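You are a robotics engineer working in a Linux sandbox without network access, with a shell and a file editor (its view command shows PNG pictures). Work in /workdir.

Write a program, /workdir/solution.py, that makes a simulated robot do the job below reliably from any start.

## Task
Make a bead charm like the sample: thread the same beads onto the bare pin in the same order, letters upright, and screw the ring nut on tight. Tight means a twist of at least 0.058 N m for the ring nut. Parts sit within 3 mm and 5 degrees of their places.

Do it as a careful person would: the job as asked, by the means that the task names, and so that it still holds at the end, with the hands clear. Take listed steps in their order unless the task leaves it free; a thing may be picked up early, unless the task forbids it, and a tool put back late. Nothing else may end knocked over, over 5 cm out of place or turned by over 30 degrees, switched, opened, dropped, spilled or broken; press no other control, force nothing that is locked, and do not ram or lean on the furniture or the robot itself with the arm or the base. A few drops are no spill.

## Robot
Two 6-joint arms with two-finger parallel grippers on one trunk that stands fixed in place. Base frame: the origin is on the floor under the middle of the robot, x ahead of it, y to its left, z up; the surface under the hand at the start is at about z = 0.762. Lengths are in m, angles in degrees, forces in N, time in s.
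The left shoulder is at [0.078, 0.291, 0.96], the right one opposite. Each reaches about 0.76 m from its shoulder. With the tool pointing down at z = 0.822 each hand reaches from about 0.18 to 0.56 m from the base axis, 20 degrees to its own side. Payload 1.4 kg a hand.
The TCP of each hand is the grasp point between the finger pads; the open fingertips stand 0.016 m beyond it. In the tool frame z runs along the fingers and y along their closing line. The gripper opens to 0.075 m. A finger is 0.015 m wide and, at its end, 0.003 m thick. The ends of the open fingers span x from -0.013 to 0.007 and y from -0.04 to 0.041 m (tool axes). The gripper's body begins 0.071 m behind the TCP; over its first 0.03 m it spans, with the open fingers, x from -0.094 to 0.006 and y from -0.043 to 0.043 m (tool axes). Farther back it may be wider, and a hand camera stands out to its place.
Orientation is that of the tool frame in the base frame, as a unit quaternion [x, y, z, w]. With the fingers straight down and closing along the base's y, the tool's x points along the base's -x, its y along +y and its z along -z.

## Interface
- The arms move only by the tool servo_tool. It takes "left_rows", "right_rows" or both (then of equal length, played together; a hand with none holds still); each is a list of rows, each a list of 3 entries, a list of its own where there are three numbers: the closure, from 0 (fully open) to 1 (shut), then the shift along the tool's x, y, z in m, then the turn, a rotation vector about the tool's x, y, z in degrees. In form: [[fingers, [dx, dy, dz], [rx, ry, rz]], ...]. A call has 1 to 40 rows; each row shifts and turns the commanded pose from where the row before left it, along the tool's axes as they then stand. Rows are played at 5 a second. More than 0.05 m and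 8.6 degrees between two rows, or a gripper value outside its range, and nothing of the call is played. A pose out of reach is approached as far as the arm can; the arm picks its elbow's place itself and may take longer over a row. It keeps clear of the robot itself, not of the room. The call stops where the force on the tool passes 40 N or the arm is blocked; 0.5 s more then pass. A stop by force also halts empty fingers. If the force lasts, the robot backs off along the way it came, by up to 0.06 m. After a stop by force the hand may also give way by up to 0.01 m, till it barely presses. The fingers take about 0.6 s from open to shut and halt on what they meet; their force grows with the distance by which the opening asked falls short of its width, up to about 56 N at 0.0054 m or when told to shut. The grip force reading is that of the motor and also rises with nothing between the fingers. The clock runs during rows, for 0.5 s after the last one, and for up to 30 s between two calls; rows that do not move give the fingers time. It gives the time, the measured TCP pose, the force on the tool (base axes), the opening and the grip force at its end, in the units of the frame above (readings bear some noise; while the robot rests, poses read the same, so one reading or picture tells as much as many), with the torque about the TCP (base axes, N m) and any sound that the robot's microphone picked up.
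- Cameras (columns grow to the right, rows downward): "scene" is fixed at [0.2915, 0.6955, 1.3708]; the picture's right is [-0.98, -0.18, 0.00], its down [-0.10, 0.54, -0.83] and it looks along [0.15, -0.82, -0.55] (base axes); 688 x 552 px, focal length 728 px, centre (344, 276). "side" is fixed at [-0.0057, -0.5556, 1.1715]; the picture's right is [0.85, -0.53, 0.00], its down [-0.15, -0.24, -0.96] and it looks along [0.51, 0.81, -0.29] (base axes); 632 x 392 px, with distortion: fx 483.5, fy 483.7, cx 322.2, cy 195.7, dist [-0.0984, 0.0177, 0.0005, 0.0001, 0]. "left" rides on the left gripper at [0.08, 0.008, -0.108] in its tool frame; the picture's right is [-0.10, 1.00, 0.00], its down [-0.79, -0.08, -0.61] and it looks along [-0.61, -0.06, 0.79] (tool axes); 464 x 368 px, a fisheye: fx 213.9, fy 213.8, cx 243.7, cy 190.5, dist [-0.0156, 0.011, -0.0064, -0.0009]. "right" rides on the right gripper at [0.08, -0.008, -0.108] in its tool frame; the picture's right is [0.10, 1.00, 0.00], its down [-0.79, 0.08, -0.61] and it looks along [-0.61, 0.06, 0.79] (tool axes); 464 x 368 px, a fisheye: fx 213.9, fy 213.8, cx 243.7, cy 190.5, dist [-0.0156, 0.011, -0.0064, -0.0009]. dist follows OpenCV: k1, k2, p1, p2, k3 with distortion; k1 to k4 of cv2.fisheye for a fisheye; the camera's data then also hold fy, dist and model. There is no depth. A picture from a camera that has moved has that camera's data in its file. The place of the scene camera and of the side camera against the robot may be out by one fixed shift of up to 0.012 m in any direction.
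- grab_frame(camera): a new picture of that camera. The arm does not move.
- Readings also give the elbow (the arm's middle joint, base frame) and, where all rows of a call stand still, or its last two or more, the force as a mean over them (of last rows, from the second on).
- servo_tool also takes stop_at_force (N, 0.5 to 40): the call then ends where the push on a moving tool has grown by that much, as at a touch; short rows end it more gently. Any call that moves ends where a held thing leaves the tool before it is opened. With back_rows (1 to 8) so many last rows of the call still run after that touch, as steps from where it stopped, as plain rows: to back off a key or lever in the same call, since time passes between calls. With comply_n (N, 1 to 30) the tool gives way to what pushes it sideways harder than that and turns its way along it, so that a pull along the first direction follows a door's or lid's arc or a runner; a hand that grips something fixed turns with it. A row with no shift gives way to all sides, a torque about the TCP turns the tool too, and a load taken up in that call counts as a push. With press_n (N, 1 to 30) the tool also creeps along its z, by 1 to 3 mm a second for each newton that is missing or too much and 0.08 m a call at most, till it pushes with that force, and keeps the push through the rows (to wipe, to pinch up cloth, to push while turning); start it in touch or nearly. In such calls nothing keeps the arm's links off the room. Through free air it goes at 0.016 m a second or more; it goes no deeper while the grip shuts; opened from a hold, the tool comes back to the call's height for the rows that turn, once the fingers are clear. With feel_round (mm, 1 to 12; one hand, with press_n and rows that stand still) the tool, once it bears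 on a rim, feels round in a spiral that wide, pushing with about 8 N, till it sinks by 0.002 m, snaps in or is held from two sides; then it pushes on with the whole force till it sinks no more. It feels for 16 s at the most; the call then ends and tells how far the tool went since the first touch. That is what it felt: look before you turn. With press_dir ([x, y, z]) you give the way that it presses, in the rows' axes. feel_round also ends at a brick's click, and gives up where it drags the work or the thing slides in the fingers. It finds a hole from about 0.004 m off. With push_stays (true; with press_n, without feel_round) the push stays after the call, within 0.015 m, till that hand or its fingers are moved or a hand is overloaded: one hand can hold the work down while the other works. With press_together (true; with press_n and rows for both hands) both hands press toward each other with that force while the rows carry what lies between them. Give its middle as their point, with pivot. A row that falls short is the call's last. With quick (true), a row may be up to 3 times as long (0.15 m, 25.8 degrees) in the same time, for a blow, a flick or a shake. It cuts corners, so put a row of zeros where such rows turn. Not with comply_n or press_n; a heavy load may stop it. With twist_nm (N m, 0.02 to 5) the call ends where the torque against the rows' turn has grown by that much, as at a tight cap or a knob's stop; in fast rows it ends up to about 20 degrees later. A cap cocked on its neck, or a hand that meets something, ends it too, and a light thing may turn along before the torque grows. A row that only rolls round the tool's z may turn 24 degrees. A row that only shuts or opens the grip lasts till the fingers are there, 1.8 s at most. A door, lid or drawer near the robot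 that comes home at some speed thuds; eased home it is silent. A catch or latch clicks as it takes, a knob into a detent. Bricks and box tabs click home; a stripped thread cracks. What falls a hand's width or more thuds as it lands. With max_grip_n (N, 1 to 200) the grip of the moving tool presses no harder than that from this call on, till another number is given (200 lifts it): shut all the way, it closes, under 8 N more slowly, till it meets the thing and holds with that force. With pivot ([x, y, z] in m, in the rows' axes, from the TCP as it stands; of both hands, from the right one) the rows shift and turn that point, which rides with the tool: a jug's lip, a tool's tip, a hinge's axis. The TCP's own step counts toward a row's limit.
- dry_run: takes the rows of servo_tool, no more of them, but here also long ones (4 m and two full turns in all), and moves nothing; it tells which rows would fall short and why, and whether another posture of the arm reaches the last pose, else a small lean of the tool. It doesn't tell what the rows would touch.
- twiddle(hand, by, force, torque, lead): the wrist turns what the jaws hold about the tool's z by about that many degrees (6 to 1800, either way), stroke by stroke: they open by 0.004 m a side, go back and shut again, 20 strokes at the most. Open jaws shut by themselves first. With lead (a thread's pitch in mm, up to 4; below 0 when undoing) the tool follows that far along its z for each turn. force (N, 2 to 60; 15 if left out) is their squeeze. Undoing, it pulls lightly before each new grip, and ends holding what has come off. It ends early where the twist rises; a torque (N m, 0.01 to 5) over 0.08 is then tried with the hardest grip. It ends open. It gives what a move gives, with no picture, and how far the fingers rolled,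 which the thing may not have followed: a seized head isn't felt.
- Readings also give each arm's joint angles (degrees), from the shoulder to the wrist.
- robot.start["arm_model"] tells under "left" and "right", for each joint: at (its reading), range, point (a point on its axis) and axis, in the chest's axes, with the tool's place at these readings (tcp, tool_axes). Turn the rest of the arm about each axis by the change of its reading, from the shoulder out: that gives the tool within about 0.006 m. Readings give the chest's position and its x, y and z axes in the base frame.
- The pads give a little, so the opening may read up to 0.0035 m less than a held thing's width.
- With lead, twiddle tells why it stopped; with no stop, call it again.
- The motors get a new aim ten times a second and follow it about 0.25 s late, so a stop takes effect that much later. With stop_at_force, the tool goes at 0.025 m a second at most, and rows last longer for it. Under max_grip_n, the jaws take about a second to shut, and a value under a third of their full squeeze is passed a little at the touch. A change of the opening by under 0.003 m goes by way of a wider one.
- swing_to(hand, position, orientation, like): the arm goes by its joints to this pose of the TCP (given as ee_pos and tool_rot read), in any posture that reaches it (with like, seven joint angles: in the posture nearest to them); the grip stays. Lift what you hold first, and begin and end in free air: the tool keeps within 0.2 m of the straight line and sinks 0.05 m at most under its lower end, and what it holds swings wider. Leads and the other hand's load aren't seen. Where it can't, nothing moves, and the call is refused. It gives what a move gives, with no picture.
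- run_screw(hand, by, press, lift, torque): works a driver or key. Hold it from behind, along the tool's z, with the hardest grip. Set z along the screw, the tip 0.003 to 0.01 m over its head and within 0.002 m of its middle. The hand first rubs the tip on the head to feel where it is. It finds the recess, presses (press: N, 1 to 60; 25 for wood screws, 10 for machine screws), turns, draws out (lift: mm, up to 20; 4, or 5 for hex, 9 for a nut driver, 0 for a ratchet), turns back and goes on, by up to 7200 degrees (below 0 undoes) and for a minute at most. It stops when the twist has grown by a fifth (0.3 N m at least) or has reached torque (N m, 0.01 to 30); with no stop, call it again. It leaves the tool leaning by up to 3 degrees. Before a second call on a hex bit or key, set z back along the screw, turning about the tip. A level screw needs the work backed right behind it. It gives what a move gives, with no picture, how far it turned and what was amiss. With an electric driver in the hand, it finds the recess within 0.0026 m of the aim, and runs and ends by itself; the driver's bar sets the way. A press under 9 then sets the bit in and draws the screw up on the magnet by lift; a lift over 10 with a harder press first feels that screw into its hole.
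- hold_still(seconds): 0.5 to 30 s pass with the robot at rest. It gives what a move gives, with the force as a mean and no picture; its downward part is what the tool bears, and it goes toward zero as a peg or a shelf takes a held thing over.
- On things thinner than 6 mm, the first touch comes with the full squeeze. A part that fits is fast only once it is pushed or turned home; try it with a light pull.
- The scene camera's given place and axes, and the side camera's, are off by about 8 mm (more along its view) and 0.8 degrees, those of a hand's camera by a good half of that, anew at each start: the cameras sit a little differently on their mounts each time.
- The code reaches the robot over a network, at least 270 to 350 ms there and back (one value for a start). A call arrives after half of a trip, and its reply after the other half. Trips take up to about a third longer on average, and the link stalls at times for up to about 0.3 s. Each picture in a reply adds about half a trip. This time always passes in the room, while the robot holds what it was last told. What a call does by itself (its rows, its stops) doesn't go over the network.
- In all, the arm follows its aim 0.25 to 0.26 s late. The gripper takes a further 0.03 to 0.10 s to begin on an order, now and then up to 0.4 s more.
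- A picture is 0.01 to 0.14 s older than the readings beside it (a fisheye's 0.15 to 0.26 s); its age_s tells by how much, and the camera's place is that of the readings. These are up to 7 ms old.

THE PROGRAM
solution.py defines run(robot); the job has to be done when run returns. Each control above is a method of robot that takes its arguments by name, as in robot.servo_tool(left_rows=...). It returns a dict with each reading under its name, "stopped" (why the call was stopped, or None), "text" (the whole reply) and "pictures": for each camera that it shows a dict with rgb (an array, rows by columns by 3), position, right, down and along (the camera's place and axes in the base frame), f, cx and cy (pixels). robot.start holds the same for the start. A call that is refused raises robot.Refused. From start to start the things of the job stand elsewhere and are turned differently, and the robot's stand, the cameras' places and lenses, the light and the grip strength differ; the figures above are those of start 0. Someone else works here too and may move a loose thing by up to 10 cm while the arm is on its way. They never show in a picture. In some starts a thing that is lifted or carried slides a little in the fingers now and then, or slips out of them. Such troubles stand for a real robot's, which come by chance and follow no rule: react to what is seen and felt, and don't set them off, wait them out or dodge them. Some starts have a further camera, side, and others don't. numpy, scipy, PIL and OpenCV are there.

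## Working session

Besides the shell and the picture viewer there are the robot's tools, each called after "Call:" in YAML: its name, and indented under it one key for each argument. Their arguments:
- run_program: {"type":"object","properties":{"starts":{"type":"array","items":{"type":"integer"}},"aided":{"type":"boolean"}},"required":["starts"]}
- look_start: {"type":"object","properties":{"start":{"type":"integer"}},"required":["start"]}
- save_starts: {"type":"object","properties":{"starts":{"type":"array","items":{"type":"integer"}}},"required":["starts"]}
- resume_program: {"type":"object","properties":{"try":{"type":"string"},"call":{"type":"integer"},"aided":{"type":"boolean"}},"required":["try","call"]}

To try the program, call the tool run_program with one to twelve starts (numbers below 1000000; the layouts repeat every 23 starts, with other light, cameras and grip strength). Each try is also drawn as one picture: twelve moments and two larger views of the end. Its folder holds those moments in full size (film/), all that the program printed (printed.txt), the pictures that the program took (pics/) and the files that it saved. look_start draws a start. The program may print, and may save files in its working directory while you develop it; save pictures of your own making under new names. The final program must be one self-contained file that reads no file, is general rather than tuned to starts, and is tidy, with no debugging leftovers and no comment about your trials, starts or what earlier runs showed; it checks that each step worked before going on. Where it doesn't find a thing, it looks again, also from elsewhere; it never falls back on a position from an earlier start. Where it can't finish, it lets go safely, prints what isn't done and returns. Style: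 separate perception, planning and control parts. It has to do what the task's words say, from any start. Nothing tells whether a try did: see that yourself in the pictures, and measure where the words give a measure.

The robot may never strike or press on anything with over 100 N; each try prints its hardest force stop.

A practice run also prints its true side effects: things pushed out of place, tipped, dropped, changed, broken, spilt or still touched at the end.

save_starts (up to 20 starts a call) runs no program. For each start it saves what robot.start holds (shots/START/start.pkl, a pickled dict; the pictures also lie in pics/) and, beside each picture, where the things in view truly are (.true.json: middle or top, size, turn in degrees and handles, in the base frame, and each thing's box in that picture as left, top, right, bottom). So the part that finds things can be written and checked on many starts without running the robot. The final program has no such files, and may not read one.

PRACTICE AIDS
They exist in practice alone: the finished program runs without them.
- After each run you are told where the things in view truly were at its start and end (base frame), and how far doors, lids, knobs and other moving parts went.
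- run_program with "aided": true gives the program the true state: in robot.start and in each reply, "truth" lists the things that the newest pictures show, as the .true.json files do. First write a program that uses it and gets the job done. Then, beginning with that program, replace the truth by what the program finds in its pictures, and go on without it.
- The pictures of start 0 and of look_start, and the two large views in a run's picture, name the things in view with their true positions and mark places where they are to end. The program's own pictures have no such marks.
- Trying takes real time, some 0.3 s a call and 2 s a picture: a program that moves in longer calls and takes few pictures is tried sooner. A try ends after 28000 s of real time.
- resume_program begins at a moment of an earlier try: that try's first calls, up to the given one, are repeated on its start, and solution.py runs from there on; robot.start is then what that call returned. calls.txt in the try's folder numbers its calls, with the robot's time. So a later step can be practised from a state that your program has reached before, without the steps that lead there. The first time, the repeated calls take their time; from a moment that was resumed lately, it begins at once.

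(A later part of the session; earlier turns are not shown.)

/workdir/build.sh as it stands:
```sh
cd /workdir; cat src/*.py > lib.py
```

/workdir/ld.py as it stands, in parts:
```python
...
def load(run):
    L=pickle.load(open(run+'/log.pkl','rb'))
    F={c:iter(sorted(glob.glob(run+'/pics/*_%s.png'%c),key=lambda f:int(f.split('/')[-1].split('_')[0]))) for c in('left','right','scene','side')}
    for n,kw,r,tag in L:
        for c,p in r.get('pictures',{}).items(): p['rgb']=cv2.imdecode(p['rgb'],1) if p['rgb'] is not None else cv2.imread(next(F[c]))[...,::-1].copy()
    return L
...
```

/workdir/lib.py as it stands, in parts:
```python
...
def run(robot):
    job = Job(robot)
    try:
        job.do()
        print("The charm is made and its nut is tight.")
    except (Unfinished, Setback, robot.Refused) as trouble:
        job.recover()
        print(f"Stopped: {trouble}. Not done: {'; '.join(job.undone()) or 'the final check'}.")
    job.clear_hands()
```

```bash
cd /workdir; sed -i 's/except (Unfinished, Setback, robot.Refused) as trouble:/except (Unfinished, Setback, ValueError, robot.Refused) as trouble:/' src/60_job.py; sh build.sh; cp lib.py solution.py; python3 - <<'E'
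import ast,re,collections,glob,pickle
s=open('solution.py').read(); t=ast.parse(s)
names=[n.name for n in ast.walk(t) if isinstance(n,(ast.FunctionDef,ast.ClassDef))]+[x.id for n in ast.walk(t) if isinstance(n,ast.Assign) for a in n.targets for x in ast.walk(a) if isinstance(x,ast.Name)]+[a.asname or a.name for n in ast.walk(t) if isinstance(n,(ast.Import,ast.ImportFrom)) for a in n.names]
w=collections.Counter(re.findall(r'\w+',s)); print('unused',[n for n in set(names) if w[n]<2]); print(max(map(len,s.split('\n'))), 'open(' in s, 'truth' in s)
snd=collections.Counter()
for r in glob.glob('runs/034_*')+glob.glob('runs/028_*'):
    for e in pickle.load(open(r+'/log.pkl','rb')):
        for k,v in e[2].items():
            if 'sound' in k or 'heard' in k or 'micro' in k: snd[r[5:],e[3],str(v)[:50]]+=1
        m=re.search(r'(crack|thud|click)[^\n]*',e[2].get('text','') or '')
        if m: snd[r[5:],e[3],m.group(0)[:50]]+=1
print(snd)
E
head -c 900 runs/034_start37/calls.txt
```

```text
unused ['__matmul__', '__str__', '__getitem__']
155 False False
Counter({('034_start1001', 'drop_bead', 'thud'): 6, ('034_start1032', 'drop_bead', 'thud'): 6, ('034_start1048', 'drop_bead', 'thud'): 6, ('034_start1060', 'drop_bead', 'thud'): 6, ('028_start36', 'drop_bead', 'thud'): 6, ('028_start42', 'drop_bead', 'thud'): 6, ('028_start24', 'drop_bead', 'thud'): 6, ('028_start41', 'drop_bead', 'thud'): 6, ('028_start39', 'drop_bead', 'thud'): 6, ('034_start1056', 'drop_bead', 'thud'): 4, ('034_start1095', 'drop_bead', 'thud'): 4, ('034_start37', 'drop_bead', 'thud'): 4, ('034_start1024', 'drop_bead/jog', 'thud'): 4, ('034_start1002', 'drop_bead', 'thud'): 4, ('028_start31', 'drop_bead', 'thud'): 4, ('028_start33', 'drop_bead', 'thud'): 4, ('028_start43', 'drop_bead', 'thud'): 4, ('028_start34',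 'drop_bead', 'thud'): 4, ('028_start32', 'drop_bead', 'thud'): 4, ('034_start1019', 'drop_bead/jog', 'thud'): 2, ('034_start1019', 'drop_bead', 'thud'): 2, ('034_start1080', 'drop_bead', 'thud'): 2, ('034_start37', '', 'thud'): 2, ('034_start1024', 'drop_bead', 'thud'): 2, ('034_start1092', 'drop_bead/jog', 'thud'): 2, ('034_start1092', 'drop_bead', 'thud'): 2, ('034_start1002', 'drop_bead/jog', 'thud'): 2, ('034_start1060', 'drop_bead/jog', 'thud'): 2, ('028_start43', 'drop_bead/jog', 'thud'): 2, ('028_start44', 'drop_bead', 'thud'): 2})
1 2.7 s servo_tool
2 4.9 s servo_tool
3 5.3 s grab_frame
4 7.8 s servo_tool
5 8.1 s grab_frame
6 10.4 s servo_tool
7 10.7 s grab_frame
8 13.2 s servo_tool
9 13.5 s grab_frame
10 16.2 s servo_tool
11 16.6 s grab_frame
12 19.9 s servo_tool
13 20.3 s grab_frame
14 25.3 s servo_tool
15 27.2 s servo_tool
16 27.6 s grab_frame
17 30.0 s servo_tool
18 30.4 s grab_frame
19 32.6 s servo_tool
20 33.0 s grab_frame
21 35.6 s servo_tool
22 36.0 s grab_frame
23 38.6 s servo_tool
24 39.0 s grab_frame
25 42.2 s servo_tool
26 42.6 s grab_frame
27 75.6 s servo_tool
28 76.0 s grab_frame
29 79.5 s servo_tool
30 79.8 s grab_frame
31 87.0 s servo_tool
32 87.3 s grab_frame
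33 90.7 s servo_tool
34 91.8 s servo_tool
35 92.8 s servo_tool
36 93.2 s grab_frame
37 95.1 s servo_tool
38 96.2 s servo_tool
39 96.5 s grab_frame
40 98.1 s servo_tool
41 99.2 s servo_tool
42 100.3 s servo_tool
43 103.6 s servo_tool
44 103.9 
```

Call:
run_program:
  starts: [2001,2002,2003,2004,2005,2006,2007,2008,2009,2010,2011,2012]

```text
start 2001: the program ran to its end; ended at 1065 s after 554 calls; force stops 0; side effects: none; picture: runs/035_start2001/film.png
truly, at the start (base frame, m): black disc bead middle [0.441, -0.086, 0.768], turned 158.0 degrees; teal barrel bead middle [0.426, 0.196, 0.779], turned 16.0 degrees; green letter bead middle [0.432, -0.027, 0.771], turned -45.0 degrees; yellow letter bead middle [0.352, 0.063, 0.771], turned 57.0 degrees; orange letter bead middle [0.64, 0.189, 0.771], turned -10.0 degrees; pink letter bead middle [0.53, 0.083, 0.771], turned -170.0 degrees; white disc bead middle [0.391, 0.107, 0.768], turned 108.0 degrees; purple round bead middle [0.576, 0.02, 0.771], turned 86.0 degrees; ring nut middle [0.51, 0.013, 0.779], turned 27.0 degrees; yellow disc bead middle [0.328, 0.185, 0.774], turned -91.0 degrees; red round bead middle [0.384, 0.24, 0.777], turned -92.0 degrees; charm pin middle [0.46, 0.055, 0.855], turned -90.0 degrees; bead board middle [0.411, 0.239, 0.765], turned -91.0 degrees; white letter bead middle [0.439, 0.294, 0.777], turned -83.0 degrees; blue barrel bead middle [0.494, 0.238, 0.779], turned -100.0 degrees; sample charm middle [0.593, -0.102, 0.866], turned -101.0 degrees
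truly, at the end (base frame, m): black disc bead middle [0.46, 0.055, 0.796], turned 170.0 degrees; teal barrel bead middle [0.459, 0.055, 0.813], turned -12.0 degrees; green letter bead middle [0.459, 0.055, 0.833], turned -52.0 degrees; yellow letter bead middle [0.459, 0.055, 0.851], turned 36.0 degrees; orange letter bead middle [0.46, 0.055, 0.869], turned -14.0 degrees; pink letter bead middle [0.46, 0.055, 0.887], turned -126.0 degrees; white disc bead middle [0.46, 0.055, 0.902], turned 111.0 degrees; purple round bead middle [0.46, 0.055, 0.917], turned 93.0 degrees; ring nut middle [0.46, 0.055, 0.944], turned -27.0 degrees; folder middle [0.395, 0.529, 0.81], turned -88.0 degrees; folder middle [0.395, 0.533, 0.8], turned -93.0 degrees; folder middle [0.395, 0.551, 0.79], turned -85.0 degrees; folder middle [0.395, 0.541, 0.778], turned -92.0 degrees; folder middle [0.395, 0.545, 0.766], turned -87.0 degrees; red round bead middle [0.384, 0.24, 0.777], turned -92.0 degrees; white letter bead middle [0.439, 0.294, 0.777], turned -83.0 degrees
The charm is made and its nut is tight.

start 2002: the program ran to its end; ended at 1348 s after 778 calls; force stops 0; side effects: none; picture: runs/035_start2002/film.png
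truly, at the start (base frame, m): black disc bead middle [0.512, 0.041, 0.768], turned 96.0 degrees; teal barrel bead middle [0.583, 0.231, 0.773], turned -29.0 degrees; green letter bead middle [0.454, -0.039, 0.771], turned -69.0 degrees; yellow letter bead middle [0.33, 0.013, 0.771], turned 52.0 degrees; orange letter bead middle [0.297, 0.075, 0.771], turned 165.0 degrees; pink letter bead middle [0.506, -0.01, 0.771], turned 25.0 degrees; white disc bead middle [0.395, 0.025, 0.768], turned -116.0 degrees; purple round bead middle [0.701, 0.202, 0.771], turned 47.0 degrees; ring nut middle [0.407, 0.081, 0.779], turned 147.0 degrees; yellow disc bead middle [0.353, 0.175, 0.774], turned -90.0 degrees; red round bead middle [0.408, 0.23, 0.777], turned -91.0 degrees; charm pin middle [0.46, 0.055, 0.855], turned -90.0 degrees; bead board middle [0.435, 0.23, 0.765], turned -90.0 degrees; white letter bead middle [0.463, 0.285, 0.777], turned -82.0 degrees; blue barrel bead middle [0.518, 0.23, 0.779], turned -99.0 degrees; folder middle [0.395, 0.529, 0.81], turned -88.0 degrees
truly, at the end (base frame, m): black disc bead middle [0.46, 0.055, 0.796], turned 47.0 degrees; teal barrel bead middle [0.46, 0.055, 0.813], turned -58.0 degrees; green letter bead middle [0.459, 0.055, 0.833], turned -66.0 degrees; yellow letter bead middle [0.459, 0.055, 0.851], turned 36.0 degrees; orange letter bead middle [0.459, 0.055, 0.869], turned 135.0 degrees; pink letter bead middle [0.459, 0.055, 0.887], turned 25.0 degrees; white disc bead middle [0.459, 0.055, 0.902], turned -126.0 degrees; purple round bead middle [0.459, 0.055, 0.917], turned 18.0 degrees; ring nut middle [0.46, 0.055, 0.944], turned 81.0 degrees; folder middle [0.395, 0.529, 0.81], turned -88.0 degrees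; folder middle [0.395, 0.533, 0.8], turned -93.0 degrees; folder middle [0.395, 0.551, 0.79], turned -85.0 degrees; folder middle [0.395, 0.541, 0.778], turned -92.0 degrees; folder middle [0.395, 0.545, 0.766], turned -87.0 degrees; red round bead middle [0.408, 0.23, 0.777], turned -91.0 degrees; white letter bead middle [0.463, 0.285, 0.777], turned -82.0 degrees
The charm is made and its nut is tight.

start 2003: the program ran to its end; ended at 1135 s after 585 calls; force stops 0; side effects: none; picture: runs/035_start2003/film.png
truly, at the start (base frame, m): black disc bead middle [0.334, -0.04, 0.768], turned 70.0 degrees; teal barrel bead middle [0.447, -0.199, 0.773], turned 154.0 degrees; green letter bead middle [0.505, -0.104, 0.771], turned -145.0 degrees; yellow letter bead middle [0.381, -0.043, 0.771], turned 80.0 degrees; orange letter bead middle [0.515, -0.142, 0.771], turned 102.0 degrees; pink letter bead middle [0.291, 0.162, 0.771], turned 28.0 degrees; white disc bead middle [0.652, 0.013, 0.768], turned -157.0 degrees; purple round bead middle [0.638, 0.131, 0.771], turned -120.0 degrees; ring nut middle [0.397, -0.138, 0.779], turned -104.0 degrees; yellow disc bead middle [0.353, 0.025, 0.774], turned -90.0 degrees; red round bead middle [0.408, 0.08, 0.777], turned -91.0 degrees; charm pin middle [0.46, -0.095, 0.855], turned -90.0 degrees; bead board middle [0.435, 0.08, 0.765], turned -90.0 degrees; white letter bead middle [0.463, 0.135, 0.777], turned -82.0 degrees; blue barrel bead middle [0.518, 0.08, 0.779], turned -99.0 degrees; sample charm middle [0.613, -0.134, 0.866], turned -68.0 degrees
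truly, at the end (base frame, m): black disc bead middle [0.461, -0.095, 0.796], turned 63.0 degrees; teal barrel bead middle [0.461, -0.095, 0.813], turned 171.0 degrees; green letter bead middle [0.46, -0.095, 0.833], turned -76.0 degrees; yellow letter bead middle [0.46, -0.095, 0.851], turned 18.0 degrees; orange letter bead middle [0.459, -0.095, 0.869], turned 19.0 degrees; pink letter bead middle [0.459, -0.095, 0.887], turned -73.0 degrees; white disc bead middle [0.46, -0.095, 0.902], turned -161.0 degrees; purple round bead middle [0.46, -0.095, 0.917], turned -173.0 degrees; ring nut middle [0.46, -0.095, 0.944], turned 139.0 degrees; folder middle [0.395, 0.379, 0.81], turned -88.0 degrees; paste tub lid middle [0.41, 0.652, 0.908], turned -90.0 degrees; folder middle [0.395, 0.383, 0.8], turned -93.0 degrees; folder middle [0.395, 0.401, 0.79], turned -85.0 degrees; folder middle [0.395, 0.391, 0.778], turned -92.0 degrees; folder middle [0.395, 0.395, 0.766], turned -87.0 degrees; paste tub middle [0.41, 0.652, 0.836], turned -90.0 degrees
The charm is made and its nut is tight.

start 2004: the program ran to its end; ended at 1857 s after 802 calls; force stops 0; side effects: none; picture: runs/035_start2004/film.png
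truly, at the start (base frame, m): black disc bead middle [0.327, 0.079, 0.774], turned -55.0 degrees; teal barrel bead middle [0.38, -0.108, 0.773], turned 91.0 degrees; green letter bead middle [0.604, -0.001, 0.771], turned -140.0 degrees; yellow letter bead middle [0.302, 0.011, 0.771], turned 67.0 degrees; orange letter bead middle [0.509, -0.06, 0.771], turned -158.0 degrees; pink letter bead middle [0.558, -0.079, 0.771], turned -24.0 degrees; white disc bead middle [0.473, -0.193, 0.768], turned -59.0 degrees; purple round bead middle [0.3, 0.177, 0.771], turned -9.0 degrees; ring nut middle [0.37, -0.19, 0.779], turned -27.0 degrees; yellow disc bead middle [0.353, 0.025, 0.774], turned -90.0 degrees; charm pin middle [0.46, -0.095, 0.855], turned -90.0 degrees; red round bead middle [0.408, 0.08, 0.777], turned -91.0 degrees; bead board middle [0.435, 0.08, 0.765], turned -90.0 degrees; white letter bead middle [0.463, 0.135, 0.777], turned -82.0 degrees; blue barrel bead middle [0.518, 0.08, 0.779], turned -99.0 degrees; sample charm middle [0.541, -0.3, 0.866], turned -60.0 degrees
truly, at the end (base frame, m): black disc bead middle [0.46, -0.095, 0.796], turned -137.0 degrees; teal barrel bead middle [0.46, -0.095, 0.813], turned 58.0 degrees; green letter bead middle [0.46, -0.095, 0.833], turned -150.0 degrees; yellow letter bead middle [0.46, -0.095, 0.851], turned -73.0 degrees; orange letter bead middle [0.46, -0.095, 0.869], turned -145.0 degrees; pink letter bead middle [0.46, -0.095, 0.887], turned -76.0 degrees; white disc bead middle [0.46, -0.095, 0.902], turned -57.0 degrees; purple round bead middle [0.46, -0.095, 0.917], turned -89.0 degrees; ring nut middle [0.46, -0.095, 0.944], turned -103.0 degrees; folder middle [0.395, 0.379, 0.81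], turned -88.0 degrees; paste tub lid middle [0.41, 0.652, 0.908], turned -90.0 degrees; folder middle [0.395, 0.383, 0.8], turned -93.0 degrees; folder middle [0.395, 0.401, 0.79], turned -85.0 degrees; folder middle [0.395, 0.391, 0.778], turned -92.0 degrees; folder middle [0.395, 0.395, 0.766], turned -87.0 degrees; paste tub middle [0.41, 0.652, 0.836], turned -90.0 degrees
The charm is made and its nut is tight.

start 2005: the program ran to its end; ended at 1203 s after 636 calls; force stops 0; side effects: none; picture: runs/035_start2005/film.png
truly, at the start (base frame, m): black disc bead middle [0.244, 0.241, 0.768], turned -154.0 degrees; teal barrel bead middle [0.414, -0.049, 0.773], turned -107.0 degrees; green letter bead middle [0.474, 0.017, 0.771], turned 0.0 degrees; yellow letter bead middle [0.351, 0.083, 0.771], turned -16.0 degrees; orange letter bead middle [0.317, 0.342, 0.771], turned -51.0 degrees; pink letter bead middle [0.337, -0.004, 0.771], turned -170.0 degrees; white disc bead middle [0.434, 0.182, 0.774], turned -144.0 degrees; purple round bead middle [0.603, 0.199, 0.771], turned -102.0 degrees; ring nut middle [0.396, -0.114, 0.779], turned 124.0 degrees; red round bead middle [0.358, 0.23, 0.777], turned -91.0 degrees; white letter bead middle [0.413, 0.285, 0.777], turned -82.0 degrees; yellow disc bead middle [0.303, 0.175, 0.774], turned -90.0 degrees; bead board middle [0.385, 0.23, 0.765], turned -90.0 degrees; blue barrel bead middle [0.468, 0.23, 0.779], turned -99.0 degrees; folder middle [0.345, 0.529, 0.81], turned -88.0 degrees; charm pin middle [0.41, 0.055, 0.855], turned -90.0 degrees
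truly, at the end (base frame, m): black disc bead middle [0.41, 0.055, 0.796], turned 147.0 degrees; teal barrel bead middle [0.41, 0.055, 0.813], turned -114.0 degrees; green letter bead middle [0.41, 0.055, 0.833], turned -51.0 degrees; yellow letter bead middle [0.41, 0.055, 0.851], turned -53.0 degrees; orange letter bead middle [0.41, 0.055, 0.869], turned 131.0 degrees; pink letter bead middle [0.41, 0.054, 0.887], turned 130.0 degrees; white disc bead middle [0.41, 0.055, 0.902], turned -176.0 degrees; purple round bead middle [0.41, 0.055, 0.917], turned -151.0 degrees; ring nut middle [0.41, 0.055, 0.944], turned 72.0 degrees; folder middle [0.345, 0.529, 0.81], turned -88.0 degrees; folder middle [0.345, 0.533, 0.8], turned -93.0 degrees; folder middle [0.345, 0.551, 0.79], turned -85.0 degrees; folder middle [0.345, 0.541, 0.778], turned -92.0 degrees; folder middle [0.345, 0.545, 0.766], turned -87.0 degrees; white letter bead middle [0.413, 0.285, 0.777], turned -82.0 degrees; red round bead middle [0.358, 0.23, 0.777], turned -91.0 degrees
The charm is made and its nut is tight.

start 2006: the program ran to its end; ended at 1195 s after 647 calls; force stops 0; side effects: none; picture: runs/035_start2006/film.png
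truly, at the start (base frame, m): black disc bead middle [0.499, -0.079, 0.768], turned -164.0 degrees; teal barrel bead middle [0.339, 0.006, 0.773], turned 32.0 degrees; green letter bead middle [0.509, 0.053, 0.771], turned 1.0 degrees; yellow letter bead middle [0.532, 0.008, 0.771], turned -97.0 degrees; orange letter bead middle [0.458, 0.058, 0.774], turned 110.0 degrees; pink letter bead middle [0.571, 0.279, 0.771], turned 39.0 degrees; white disc bead middle [0.328, -0.119, 0.768], turned 86.0 degrees; purple round bead middle [0.382, -0.114, 0.771], turned -7.0 degrees; ring nut middle [0.357, -0.052, 0.779], turned -18.0 degrees; yellow disc bead middle [0.353, 0.125, 0.774], turned -90.0 degrees; charm pin middle [0.46, 0.005, 0.855], turned -90.0 degrees; red round bead middle [0.408, 0.18, 0.777], turned -91.0 degrees; bead board middle [0.435, 0.18, 0.765], turned -90.0 degrees; white letter bead middle [0.463, 0.235, 0.777], turned -82.0 degrees; blue barrel bead middle [0.518, 0.18, 0.779], turned -99.0 degrees; sample charm middle [0.611, -0.168, 0.866], turned -123.0 degrees
truly, at the end (base frame, m): black disc bead middle [0.46, 0.005, 0.796], turned -162.0 degrees; teal barrel bead middle [0.46, 0.005, 0.813], turned 13.0 degrees; green letter bead middle [0.461, 0.005, 0.833], turned 38.0 degrees; yellow letter bead middle [0.46, 0.005, 0.851], turned -76.0 degrees; orange letter bead middle [0.46, 0.005, 0.869], turned -63.0 degrees; pink letter bead middle [0.46, 0.005, 0.887], turned -54.0 degrees; white disc bead middle [0.46, 0.005, 0.902], turned 123.0 degrees; purple round bead middle [0.46, 0.005, 0.917], turned -46.0 degrees; ring nut middle [0.46, 0.005, 0.944], turned -102.0 degrees; folder middle [0.395, 0.479, 0.81], turned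 -88.0 degrees; folder middle [0.395, 0.483, 0.8], turned -93.0 degrees; folder middle [0.395, 0.501, 0.79], turned -85.0 degrees; folder middle [0.395, 0.491, 0.778], turned -92.0 degrees; folder middle [0.395, 0.495, 0.766], turned -87.0 degrees; paste tub lid middle [0.41, 0.752, 0.908], turned -90.0 degrees; paste tub middle [0.41, 0.752, 0.836], turned -90.0 degrees
The charm is made and its nut is tight.

start 2007: the program ran to its end; ended at 1059 s after 580 calls; force stops 0; side effects: none; picture: runs/035_start2007/film.png
truly, at the start (base frame, m): black disc bead middle [0.637, 0.085, 0.768], turned 151.0 degrees; teal barrel bead middle [0.673, 0.18, 0.773], turned 100.0 degrees; green letter bead middle [0.365, -0.007, 0.771], turned 4.0 degrees; yellow letter bead middle [0.496, 0.11, 0.771], turned -167.0 degrees; orange letter bead middle [0.401, 0.109, 0.771], turned -47.0 degrees; pink letter bead middle [0.452, 0.117, 0.771], turned -123.0 degrees; white disc bead middle [0.451, -0.11, 0.768], turned -25.0 degrees; purple round bead middle [0.465, -0.056, 0.771], turned -129.0 degrees; ring nut middle [0.544, 0.066, 0.779], turned -65.0 degrees; yellow disc bead middle [0.353, 0.175, 0.774], turned -90.0 degrees; red round bead middle [0.408, 0.23, 0.777], turned -91.0 degrees; charm pin middle [0.46, 0.055, 0.855], turned -90.0 degrees; bead board middle [0.435, 0.23, 0.765], turned -90.0 degrees; white letter bead middle [0.463, 0.285, 0.777], turned -82.0 degrees; blue barrel bead middle [0.518, 0.23, 0.779], turned -99.0 degrees; sample charm middle [0.575, -0.099, 0.866], turned -61.0 degrees
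truly, at the end (base frame, m): black disc bead middle [0.46, 0.055, 0.796], turned 143.0 degrees; teal barrel bead middle [0.46, 0.054, 0.813], turned 40.0 degrees; green letter bead middle [0.46, 0.054, 0.833], turned 31.0 degrees; yellow letter bead middle [0.459, 0.055, 0.851], turned -130.0 degrees; orange letter bead middle [0.459, 0.055, 0.869], turned -44.0 degrees; pink letter bead middle [0.459, 0.055, 0.887], turned -138.0 degrees; white disc bead middle [0.459, 0.055, 0.902], turned -33.0 degrees; purple round bead middle [0.459, 0.055, 0.917], turned -135.0 degrees; ring nut middle [0.46, 0.055, 0.944], turned -88.0 degrees; folder middle [0.395, 0.529, 0.81], turned -88.0 degrees; folder middle [0.395, 0.533, 0.8], turned -93.0 degrees; folder middle [0.395, 0.551, 0.79], turned -85.0 degrees; folder middle [0.395, 0.541, 0.778], turned -92.0 degrees; folder middle [0.395, 0.545, 0.766], turned -87.0 degrees; red round bead middle [0.408, 0.23, 0.777], turned -91.0 degrees; white letter bead middle [0.463, 0.285, 0.777], turned -82.0 degrees
The charm is made and its nut is tight.

start 2008: the program ran to its end; ended at 1228 s after 648 calls; force stops 0; side effects: none; picture: runs/035_start2008/film.png
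truly, at the start (base frame, m): black disc bead middle [0.527, -0.071, 0.768], turned -60.0 degrees; teal barrel bead middle [0.582, 0.22, 0.773], turned -176.0 degrees; green letter bead middle [0.337, 0.32, 0.777], turned -61.0 degrees; yellow letter bead middle [0.42, 0.13, 0.771], turned -147.0 degrees; orange letter bead middle [0.362, -0.028, 0.771], turned -118.0 degrees; pink letter bead middle [0.433, 0.024, 0.771], turned -77.0 degrees; white disc bead middle [0.542, 0.074, 0.768], turned 77.0 degrees; purple round bead middle [0.306, 0.143, 0.771], turned 42.0 degrees; ring nut middle [0.349, 0.025, 0.779], turned 98.0 degrees; yellow disc bead middle [0.344, 0.225, 0.774], turned -86.0 degrees; charm pin middle [0.46, 0.105, 0.855], turned -90.0 degrees; red round bead middle [0.395, 0.284, 0.777], turned -87.0 degrees; bead board middle [0.422, 0.286, 0.765], turned -86.0 degrees; white letter bead middle [0.446, 0.343, 0.777], turned -78.0 degrees; blue barrel bead middle [0.505, 0.292, 0.779], turned -95.0 degrees
truly, at the end (base frame, m): black disc bead middle [0.46, 0.105, 0.796], turned -59.0 degrees; teal barrel bead middle [0.46, 0.105, 0.813], turned 157.0 degrees; green letter bead middle [0.46, 0.105, 0.833], turned -136.0 degrees; yellow letter bead middle [0.46, 0.105, 0.851], turned -134.0 degrees; orange letter bead middle [0.46, 0.105, 0.869], turned -154.0 degrees; pink letter bead middle [0.46, 0.105, 0.887], turned -69.0 degrees; white disc bead middle [0.46, 0.105, 0.902], turned 37.0 degrees; purple round bead middle [0.46, 0.105, 0.917], turned 54.0 degrees; ring nut middle [0.46, 0.105, 0.944], turned 50.0 degrees; folder middle [0.395, 0.579, 0.81], turned -88.0 degrees; folder middle [0.395, 0.583, 0.8], turned -93.0 degrees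; folder middle [0.395, 0.601, 0.79], turned -85.0 degrees; folder middle [0.395, 0.591, 0.778], turned -92.0 degrees; folder middle [0.395, 0.595, 0.766], turned -87.0 degrees; red round bead middle [0.395, 0.284, 0.777], turned -87.0 degrees; white letter bead middle [0.446, 0.343, 0.777], turned -78.0 degrees
The charm is made and its nut is tight.

start 2009: the program ran to its end; ended at 1180 s after 689 calls; force stops 0; side effects: none; picture: runs/035_start2009/film.png
truly, at the start (base frame, m): black disc bead middle [0.416, 0.115, 0.772], turned 154.0 degrees; teal barrel bead middle [0.388, 0.025, 0.773], turned 44.0 degrees; green letter bead middle [0.636, 0.206, 0.771], turned -5.0 degrees; yellow letter bead middle [0.466, 0.189, 0.777], turned 134.0 degrees; orange letter bead middle [0.412, -0.157, 0.771], turned -34.0 degrees; pink letter bead middle [0.45, 0.065, 0.771], turned 68.0 degrees; white disc bead middle [0.528, -0.106, 0.768], turned -49.0 degrees; purple round bead middle [0.343, 0.081, 0.771], turned -105.0 degrees; ring nut middle [0.45, 0.009, 0.779], turned -164.0 degrees; yellow disc bead middle [0.365, 0.147, 0.774], turned -87.0 degrees; red round bead middle [0.417, 0.205, 0.777], turned -88.0 degrees; bead board middle [0.444, 0.206, 0.765], turned -87.0 degrees; white letter bead middle [0.469, 0.263, 0.777], turned -79.0 degrees; charm pin middle [0.51, 0.005, 0.855], turned -90.0 degrees; blue barrel bead middle [0.527, 0.211, 0.779], turned -96.0 degrees; folder middle [0.445, 0.479, 0.81], turned -88.0 degrees
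truly, at the end (base frame, m): black disc bead middle [0.51, 0.004, 0.796], turned 160.0 degrees; teal barrel bead middle [0.51, 0.005, 0.813], turned 31.0 degrees; green letter bead middle [0.51, 0.005, 0.833], turned 47.0 degrees; yellow letter bead middle [0.51, 0.005, 0.851], turned 48.0 degrees; orange letter bead middle [0.51, 0.005, 0.869], turned -43.0 degrees; pink letter bead middle [0.51, 0.005, 0.887], turned 23.0 degrees; white disc bead middle [0.51, 0.005, 0.902], turned -58.0 degrees; purple round bead middle [0.51, 0.005, 0.917], turned -114.0 degrees; ring nut middle [0.51, 0.005, 0.944], turned 165.0 degrees; folder middle [0.445, 0.479, 0.81], turned -88.0 degrees; folder middle [0.445, 0.483, 0.8], turned -93.0 degrees; folder middle [0.445, 0.501, 0.79], turned -85.0 degrees; folder middle [0.445, 0.491, 0.778], turned -92.0 degrees; folder middle [0.445, 0.495, 0.766], turned -87.0 degrees; white letter bead middle [0.469, 0.263, 0.777], turned -79.0 degrees; red round bead middle [0.417, 0.205, 0.777], turned -88.0 degrees
The charm is made and its nut is tight.

start 2010: the program ran to its end; ended at 1184 s after 631 calls; force stops 0; side effects: none; picture: runs/035_start2010/film.png
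truly, at the start (base frame, m): black disc bead middle [0.45, 0.338, 0.768], turned 104.0 degrees; teal barrel bead middle [0.466, -0.061, 0.773], turned -123.0 degrees; green letter bead middle [0.367, -0.045, 0.771], turned -121.0 degrees; yellow letter bead middle [0.552, 0.113, 0.771], turned -72.0 degrees; orange letter bead middle [0.347, 0.319, 0.771], turned -13.0 degrees; pink letter bead middle [0.595, 0.04, 0.771], turned 119.0 degrees; white disc bead middle [0.588, 0.312, 0.771], turned 50.0 degrees; purple round bead middle [0.67, 0.218, 0.771], turned 37.0 degrees; ring nut middle [0.376, 0.065, 0.779], turned 126.0 degrees; sample charm middle [0.571, -0.118, 0.866], turned -103.0 degrees; yellow disc bead middle [0.422, 0.144, 0.774], turned -83.0 degrees; red round bead middle [0.471, 0.205, 0.777], turned -84.0 degrees; white letter bead middle [0.519, 0.266, 0.777], turned -75.0 degrees; bead board middle [0.498, 0.208, 0.765], turned -83.0 degrees; folder middle [0.445, 0.529, 0.81], turned -88.0 degrees; folder middle [0.445, 0.533, 0.8], turned -93.0 degrees
truly, at the end (base frame, m): black disc bead middle [0.51, 0.056, 0.796], turned -7.0 degrees; teal barrel bead middle [0.51, 0.056, 0.813], turned -115.0 degrees; green letter bead middle [0.51, 0.055, 0.833], turned -44.0 degrees; yellow letter bead middle [0.51, 0.055, 0.851], turned -144.0 degrees; orange letter bead middle [0.509, 0.055, 0.869], turned -34.0 degrees; pink letter bead middle [0.509, 0.055, 0.887], turned 142.0 degrees; white disc bead middle [0.51, 0.055, 0.902], turned -55.0 degrees; purple round bead middle [0.51, 0.055, 0.917], turned -19.0 degrees; ring nut middle [0.51, 0.055, 0.944], turned 85.0 degrees; folder middle [0.445, 0.529, 0.81], turned -88.0 degrees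; folder middle [0.445, 0.533, 0.8], turned -93.0 degrees; folder middle [0.445, 0.551, 0.79], turned -85.0 degrees; folder middle [0.445, 0.541, 0.778], turned -92.0 degrees; folder middle [0.445, 0.545, 0.766], turned -87.0 degrees; sample charm middle [0.571, -0.118, 0.866], turned -103.0 degrees; paste tub lid middle [0.46, 0.802, 0.908], turned -90.0 degrees
The charm is made and its nut is tight.

start 2011: the program ran to its end; ended at 1050 s after 523 calls; force stops 0; side effects: none; picture: runs/035_start2011/film.png
truly, at the start (base frame, m): black disc bead middle [0.316, 0.022, 0.768], turned 87.0 degrees; teal barrel bead middle [0.337, -0.119, 0.773], turned -111.0 degrees; green letter bead middle [0.61, 0.108, 0.771], turned -22.0 degrees; yellow letter bead middle [0.455, 0.062, 0.777], turned -113.0 degrees; orange letter bead middle [0.409, -0.001, 0.771], turned 25.0 degrees; pink letter bead middle [0.365, -0.198, 0.771], turned -42.0 degrees; white disc bead middle [0.294, 0.21, 0.768], turned -57.0 degrees; purple round bead middle [0.495, 0.075, 0.777], turned 153.0 degrees; ring nut middle [0.473, -0.194, 0.779], turned 11.0 degrees; yellow disc bead middle [0.338, 0.083, 0.774], turned -90.0 degrees; red round bead middle [0.393, 0.138, 0.777], turned -91.0 degrees; charm pin middle [0.46, -0.045, 0.855], turned -90.0 degrees; bead board middle [0.42, 0.138, 0.765], turned -90.0 degrees; white letter bead middle [0.449, 0.193, 0.777], turned -82.0 degrees; blue barrel bead middle [0.503, 0.138, 0.779], turned -99.0 degrees; folder middle [0.395, 0.429, 0.81], turned -88.0 degrees
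truly, at the end (base frame, m): black disc bead middle [0.459, -0.045, 0.796], turned 91.0 degrees; teal barrel bead middle [0.46, -0.045, 0.813], turned -100.0 degrees; green letter bead middle [0.46, -0.045, 0.833], turned -52.0 degrees; yellow letter bead middle [0.459, -0.045, 0.851], turned -144.0 degrees; orange letter bead middle [0.459, -0.046, 0.869], turned 10.0 degrees; pink letter bead middle [0.46, -0.045, 0.887], turned -75.0 degrees; white disc bead middle [0.459, -0.045, 0.902], turned 171.0 degrees; purple round bead middle [0.459, -0.045, 0.917], turned 127.0 degrees; ring nut middle [0.46, -0.045, 0.944], turned -27.0 degrees; folder middle [0.395, 0.429, 0.81], turned -88.0 degrees; folder middle [0.395, 0.433, 0.8], turned -93.0 degrees; folder middle [0.395, 0.451, 0.79], turned -85.0 degrees; folder middle [0.395, 0.441, 0.778], turned -92.0 degrees; folder middle [0.395, 0.445, 0.766], turned -87.0 degrees; paste tub lid middle [0.41, 0.702, 0.908], turned -90.0 degrees; sample charm middle [0.549, -0.249, 0.866], turned -83.0 degrees
The charm is made and its nut is tight.

start 2012: the program ran to its end; ended at 1340 s after 842 calls; force stops 0; side effects: none; picture: runs/035_start2012/film.png
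truly, at the start (base frame, m): black disc bead middle [0.405, 0.173, 0.774], turned 149.0 degrees; teal barrel bead middle [0.343, 0.232, 0.773], turned -159.0 degrees; green letter bead middle [0.346, 0.159, 0.771], turned -73.0 degrees; yellow letter bead middle [0.458, 0.222, 0.775], turned 130.0 degrees; orange letter bead middle [0.618, 0.062, 0.771], turned 70.0 degrees; pink letter bead middle [0.601, 0.237, 0.771], turned -69.0 degrees; white disc bead middle [0.42, -0.163, 0.768], turned 116.0 degrees; purple round bead middle [0.406, -0.088, 0.771], turned 26.0 degrees; ring nut middle [0.414, -0.219, 0.779], turned -128.0 degrees; folder middle [0.445, 0.429, 0.81], turned -88.0 degrees; folder middle [0.445, 0.433, 0.8], turned -93.0 degrees; folder middle [0.445, 0.451, 0.79], turned -85.0 degrees; folder middle [0.445, 0.441, 0.778], turned -92.0 degrees; folder middle [0.445, 0.445, 0.766], turned -87.0 degrees; paste tub lid middle [0.46, 0.702, 0.908], turned -90.0 degrees; paste tub middle [0.46, 0.702, 0.836], turned -90.0 degrees
truly, at the end (base frame, m): black disc bead middle [0.51, -0.046, 0.796], turned 98.0 degrees; teal barrel bead middle [0.51, -0.045, 0.813], turned 88.0 degrees; green letter bead middle [0.51, -0.045, 0.833], turned -174.0 degrees; yellow letter bead middle [0.51, -0.046, 0.851], turned 19.0 degrees; orange letter bead middle [0.51, -0.046, 0.869], turned 25.0 degrees; pink letter bead middle [0.51, -0.046, 0.887], turned -173.0 degrees; white disc bead middle [0.51, -0.045, 0.902], turned 111.0 degrees; purple round bead middle [0.51, -0.046, 0.917], turned -6.0 degrees; ring nut middle [0.51, -0.045, 0.944], turned 144.0 degrees; folder middle [0.445, 0.429, 0.81], turned -88.0 degrees; folder middle [0.445,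 0.433, 0.8], turned -93.0 degrees; folder middle [0.445, 0.451, 0.79], turned -85.0 degrees; folder middle [0.445, 0.441, 0.778], turned -92.0 degrees; folder middle [0.445, 0.445, 0.766], turned -87.0 degrees; paste tub lid middle [0.46, 0.702, 0.908], turned -90.0 degrees; paste tub middle [0.46, 0.702, 0.836], turned -90.0 degrees
The charm is made and its nut is tight.
```

```bash
cd /workdir; cmp lib.py solution.py && echo same; wc -l solution.py; ls runs | tail -14; ls runs/035_start2001 ; ls runs/035_start2001/pics | tail -6
```

```text
same
2542 solution.py
034_start1095
034_start37
035_start2001
035_start2002
035_start2003
035_start2004
035_start2005
035_start2006
035_start2007
035_start2008
035_start2009
035_start2010
035_start2011
035_start2012
calls.txt
film
film.png
pics
printed.txt
solution.py
599_right.json
599_right.png
602_right.json
602_right.png
605_left.json
605_left.png
```

```bash
cd /workdir; for d in runs/035_start20*; do echo $d $(ls $d/pics/*.png | tail -3 | xargs -n1 basename); cat $d/printed.txt | tail -3; done; ls runs/035_start2001/film; grep -n "def check_charm" -A45 solution.py
```

```text
runs/035_start2001 599_right.png 602_right.png 605_left.png
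The charm is made and its nut is tight.
runs/035_start2002 827_left.png 831_right.png 834_left.png
The charm is made and its nut is tight.
runs/035_start2003 632_right.png 636_left.png 639_right.png
The charm is made and its nut is tight.
runs/035_start2004 856_right.png 860_left.png 864_right.png
The charm is made and its nut is tight.
runs/035_start2005 681_left.png 685_right.png 689_left.png
The charm is made and its nut is tight.
runs/035_start2006 694_left.png 698_right.png 702_left.png
The charm is made and its nut is tight.
runs/035_start2007 624_left.png 628_right.png 631_left.png
The charm is made and its nut is tight.
runs/035_start2008 697_left.png 700_left.png 704_right.png
The charm is made and its nut is tight.
runs/035_start2009 736_right.png 739_right.png 742_left.png
The charm is made and its nut is tight.
runs/035_start2010 677_left.png 680_left.png 683_right.png
The charm is made and its nut is tight.
runs/035_start2011 569_right.png 573_right.png 576_left.png
The charm is made and its nut is tight.
runs/035_start2012 892_right.png 895_right.png 898_left.png
The charm is made and its nut is tight.
00_0s.png
01_38s.png
02_91s.png
03_137s.png
04_195s.png
05_245s.png
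06_342s.png
07_422s.png
08_581s.png
09_809s.png
10_910s.png
11_1065s.png
2514:    def check_charm(self):
2515-        foot = np.r_[self.scene.tip.place[:2], PIN_FOOT_Z]
2516-        made, _ = read_stack([shot.view for shot in self.look_at(foot + STACK_LENGTH / 2 * UP, 25, 2)], foot)
2517-        if made != self.order:
2518-            raise Unfinished("the charm doesn't look like the sample: " + ", ".join(map(str, made)))
2519-
2520-    def clear_hands(self):
2521-        for hand in self.hands:
2522-            try:
2523-                self.park(hand)
2524-            except Setback as setback:
2525-                print(f"The {hand.side} hand stopped short of its resting place: {setback}")
2526-
2527-    def undone(self):
2528-        if self.order is None:
2529-            return ["the whole charm"]
2530-        steps = [f"put on the {kind}" for kind in self.order[len(self.scene.stack):] + [RING_NUT] * (not self.scene.nut_height)]
2531-        return steps + ["tighten the nut"] * (not self.is_tight)
2532-
2533-
2534-def run(robot):
2535-    job = Job(robot)
2536-    try:
2537-        job.do()
2538-        print("The charm is made and its nut is tight.")
2539-    except (Unfinished, Setback, ValueError, robot.Refused) as trouble:
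2540-        job.recover()
2541-        print(f"Stopped: {trouble}. Not done: {'; '.join(job.undone()) or 'the final check'}.")
2542-    job.clear_hands()
```

View /workdir/runs/035_start2001/film.png

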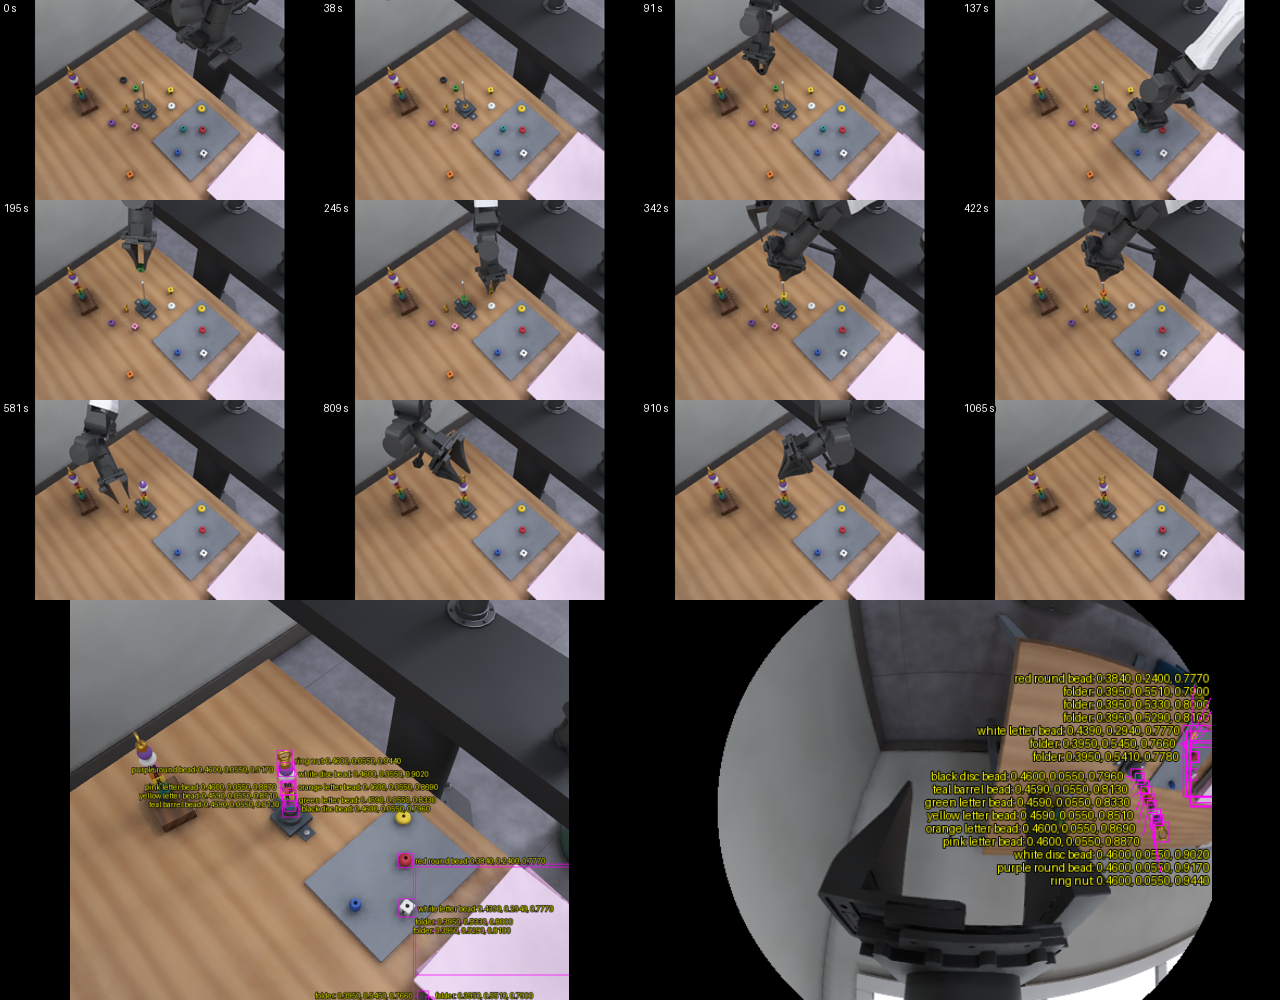

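```bash
cd /workdir; cat runs/035_start2001/pics/605_left.json; cat > fin.py <<'EOF'
import sys, glob, json, os
import numpy as np, cv2
batch = sys.argv[1]
tiles=[]
for d in sorted(glob.glob(f'runs/{batch}_start*')):
    fs = sorted(glob.glob(d+'/pics/*.png'), key=lambda f:int(os.path.basename(f).split('_')[0]))[-2:]
    for f in fs:
        im = cv2.imread(f)
        tiles.append((d[-4:], im))
rows=[]
for i in range(0,len(tiles),6):
    r=[]
    for n,im in tiles[i:i+6]:
        im=cv2.resize(im,(232*1,184*1),interpolation=cv2.INTER_AREA); cv2.putText(im,n,(3,14),0,.5,(0,255,255),1); r.append(im)
    rows.append(np.hstack(r))
cv2.imwrite(f'fin_{batch}.png',np.vstack(rows))
EOF
python3 fin.py 035
```

```text
{"position": [0.283, 0.1523, 0.9428], "right": [0.5249, 0.8468, 0.0864], "down": [0.1227, -0.1757, 0.9768], "along": [0.8423, -0.5021, -0.1961], "f": 213.9, "cx": 243.7, "cy": 190.5, "fy": 213.8, "dist": [-0.0156, 0.011, -0.0064, -0.0009], "model": "fisheye", "age_s": 0.227}
```

View /workdir/fin_035.png

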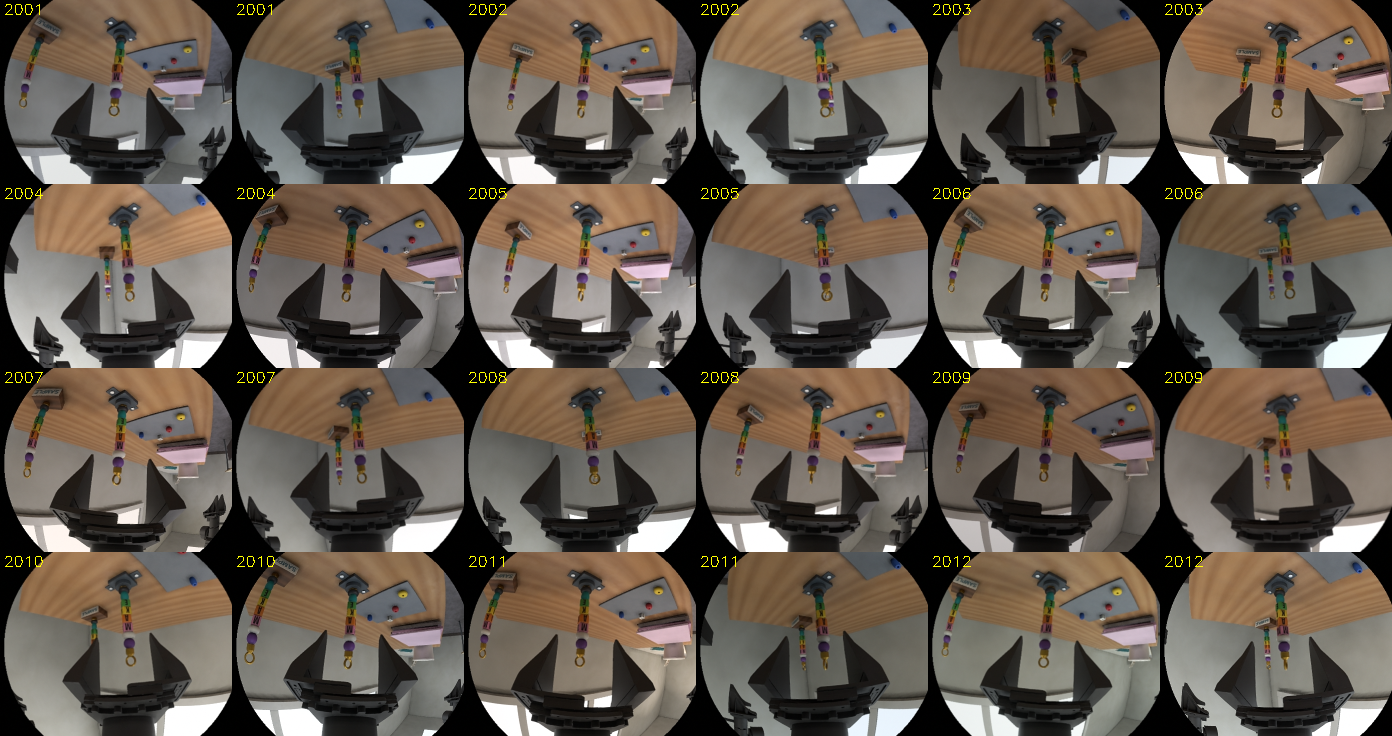

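```bash
cd /workdir; cat > fin.py <<'EOF'
import sys, glob, json, os
import numpy as np, cv2
batch = sys.argv[1]
tiles=[]
for d in sorted(glob.glob(f'runs/{batch}_start*')):
    fs = sorted(glob.glob(d+'/pics/*.png'), key=lambda f:int(os.path.basename(f).split('_')[0]))[-2:]
    for f in fs:
        im = cv2.imread(f)
        hsv=cv2.cvtColor(im,cv2.COLOR_BGR2HSV)
        m=((hsv[...,0]>120)&(hsv[...,0]<150)&(hsv[...,1]>90)&(hsv[...,2]>35)).astype(np.uint8)
        m[:, :205]=0; m[:,290:]=0; m[:140]=0; m[215:]=0
        n,l,st,c=cv2.connectedComponentsWithStats(m)
        k=1+np.argmax(st[1:,4]); x=int(c[k][0]); y=int(c[k][1])
        cr=im[y-110:y+56,x-24:x+24][::-1,::-1]
        cr=cv2.resize(cr,None,fx=2.9,fy=2.9,interpolation=cv2.INTER_CUBIC).astype(float)
        cr=np.clip(cr*(150/cr.mean()),0,255).astype(np.uint8)
        cv2.putText(cr,d[-4:],(3,14),0,.5,(0,0,0),1)
        tiles.append(cr)
while len(tiles)%12: tiles.append(np.zeros_like(tiles[0]))
cv2.imwrite(f'fin_{batch}.png',np.vstack([np.hstack(tiles[i:i+12]) for i in range(0,len(tiles),12)]))
EOF
python3 fin.py 035
```

```text
(no output)
```

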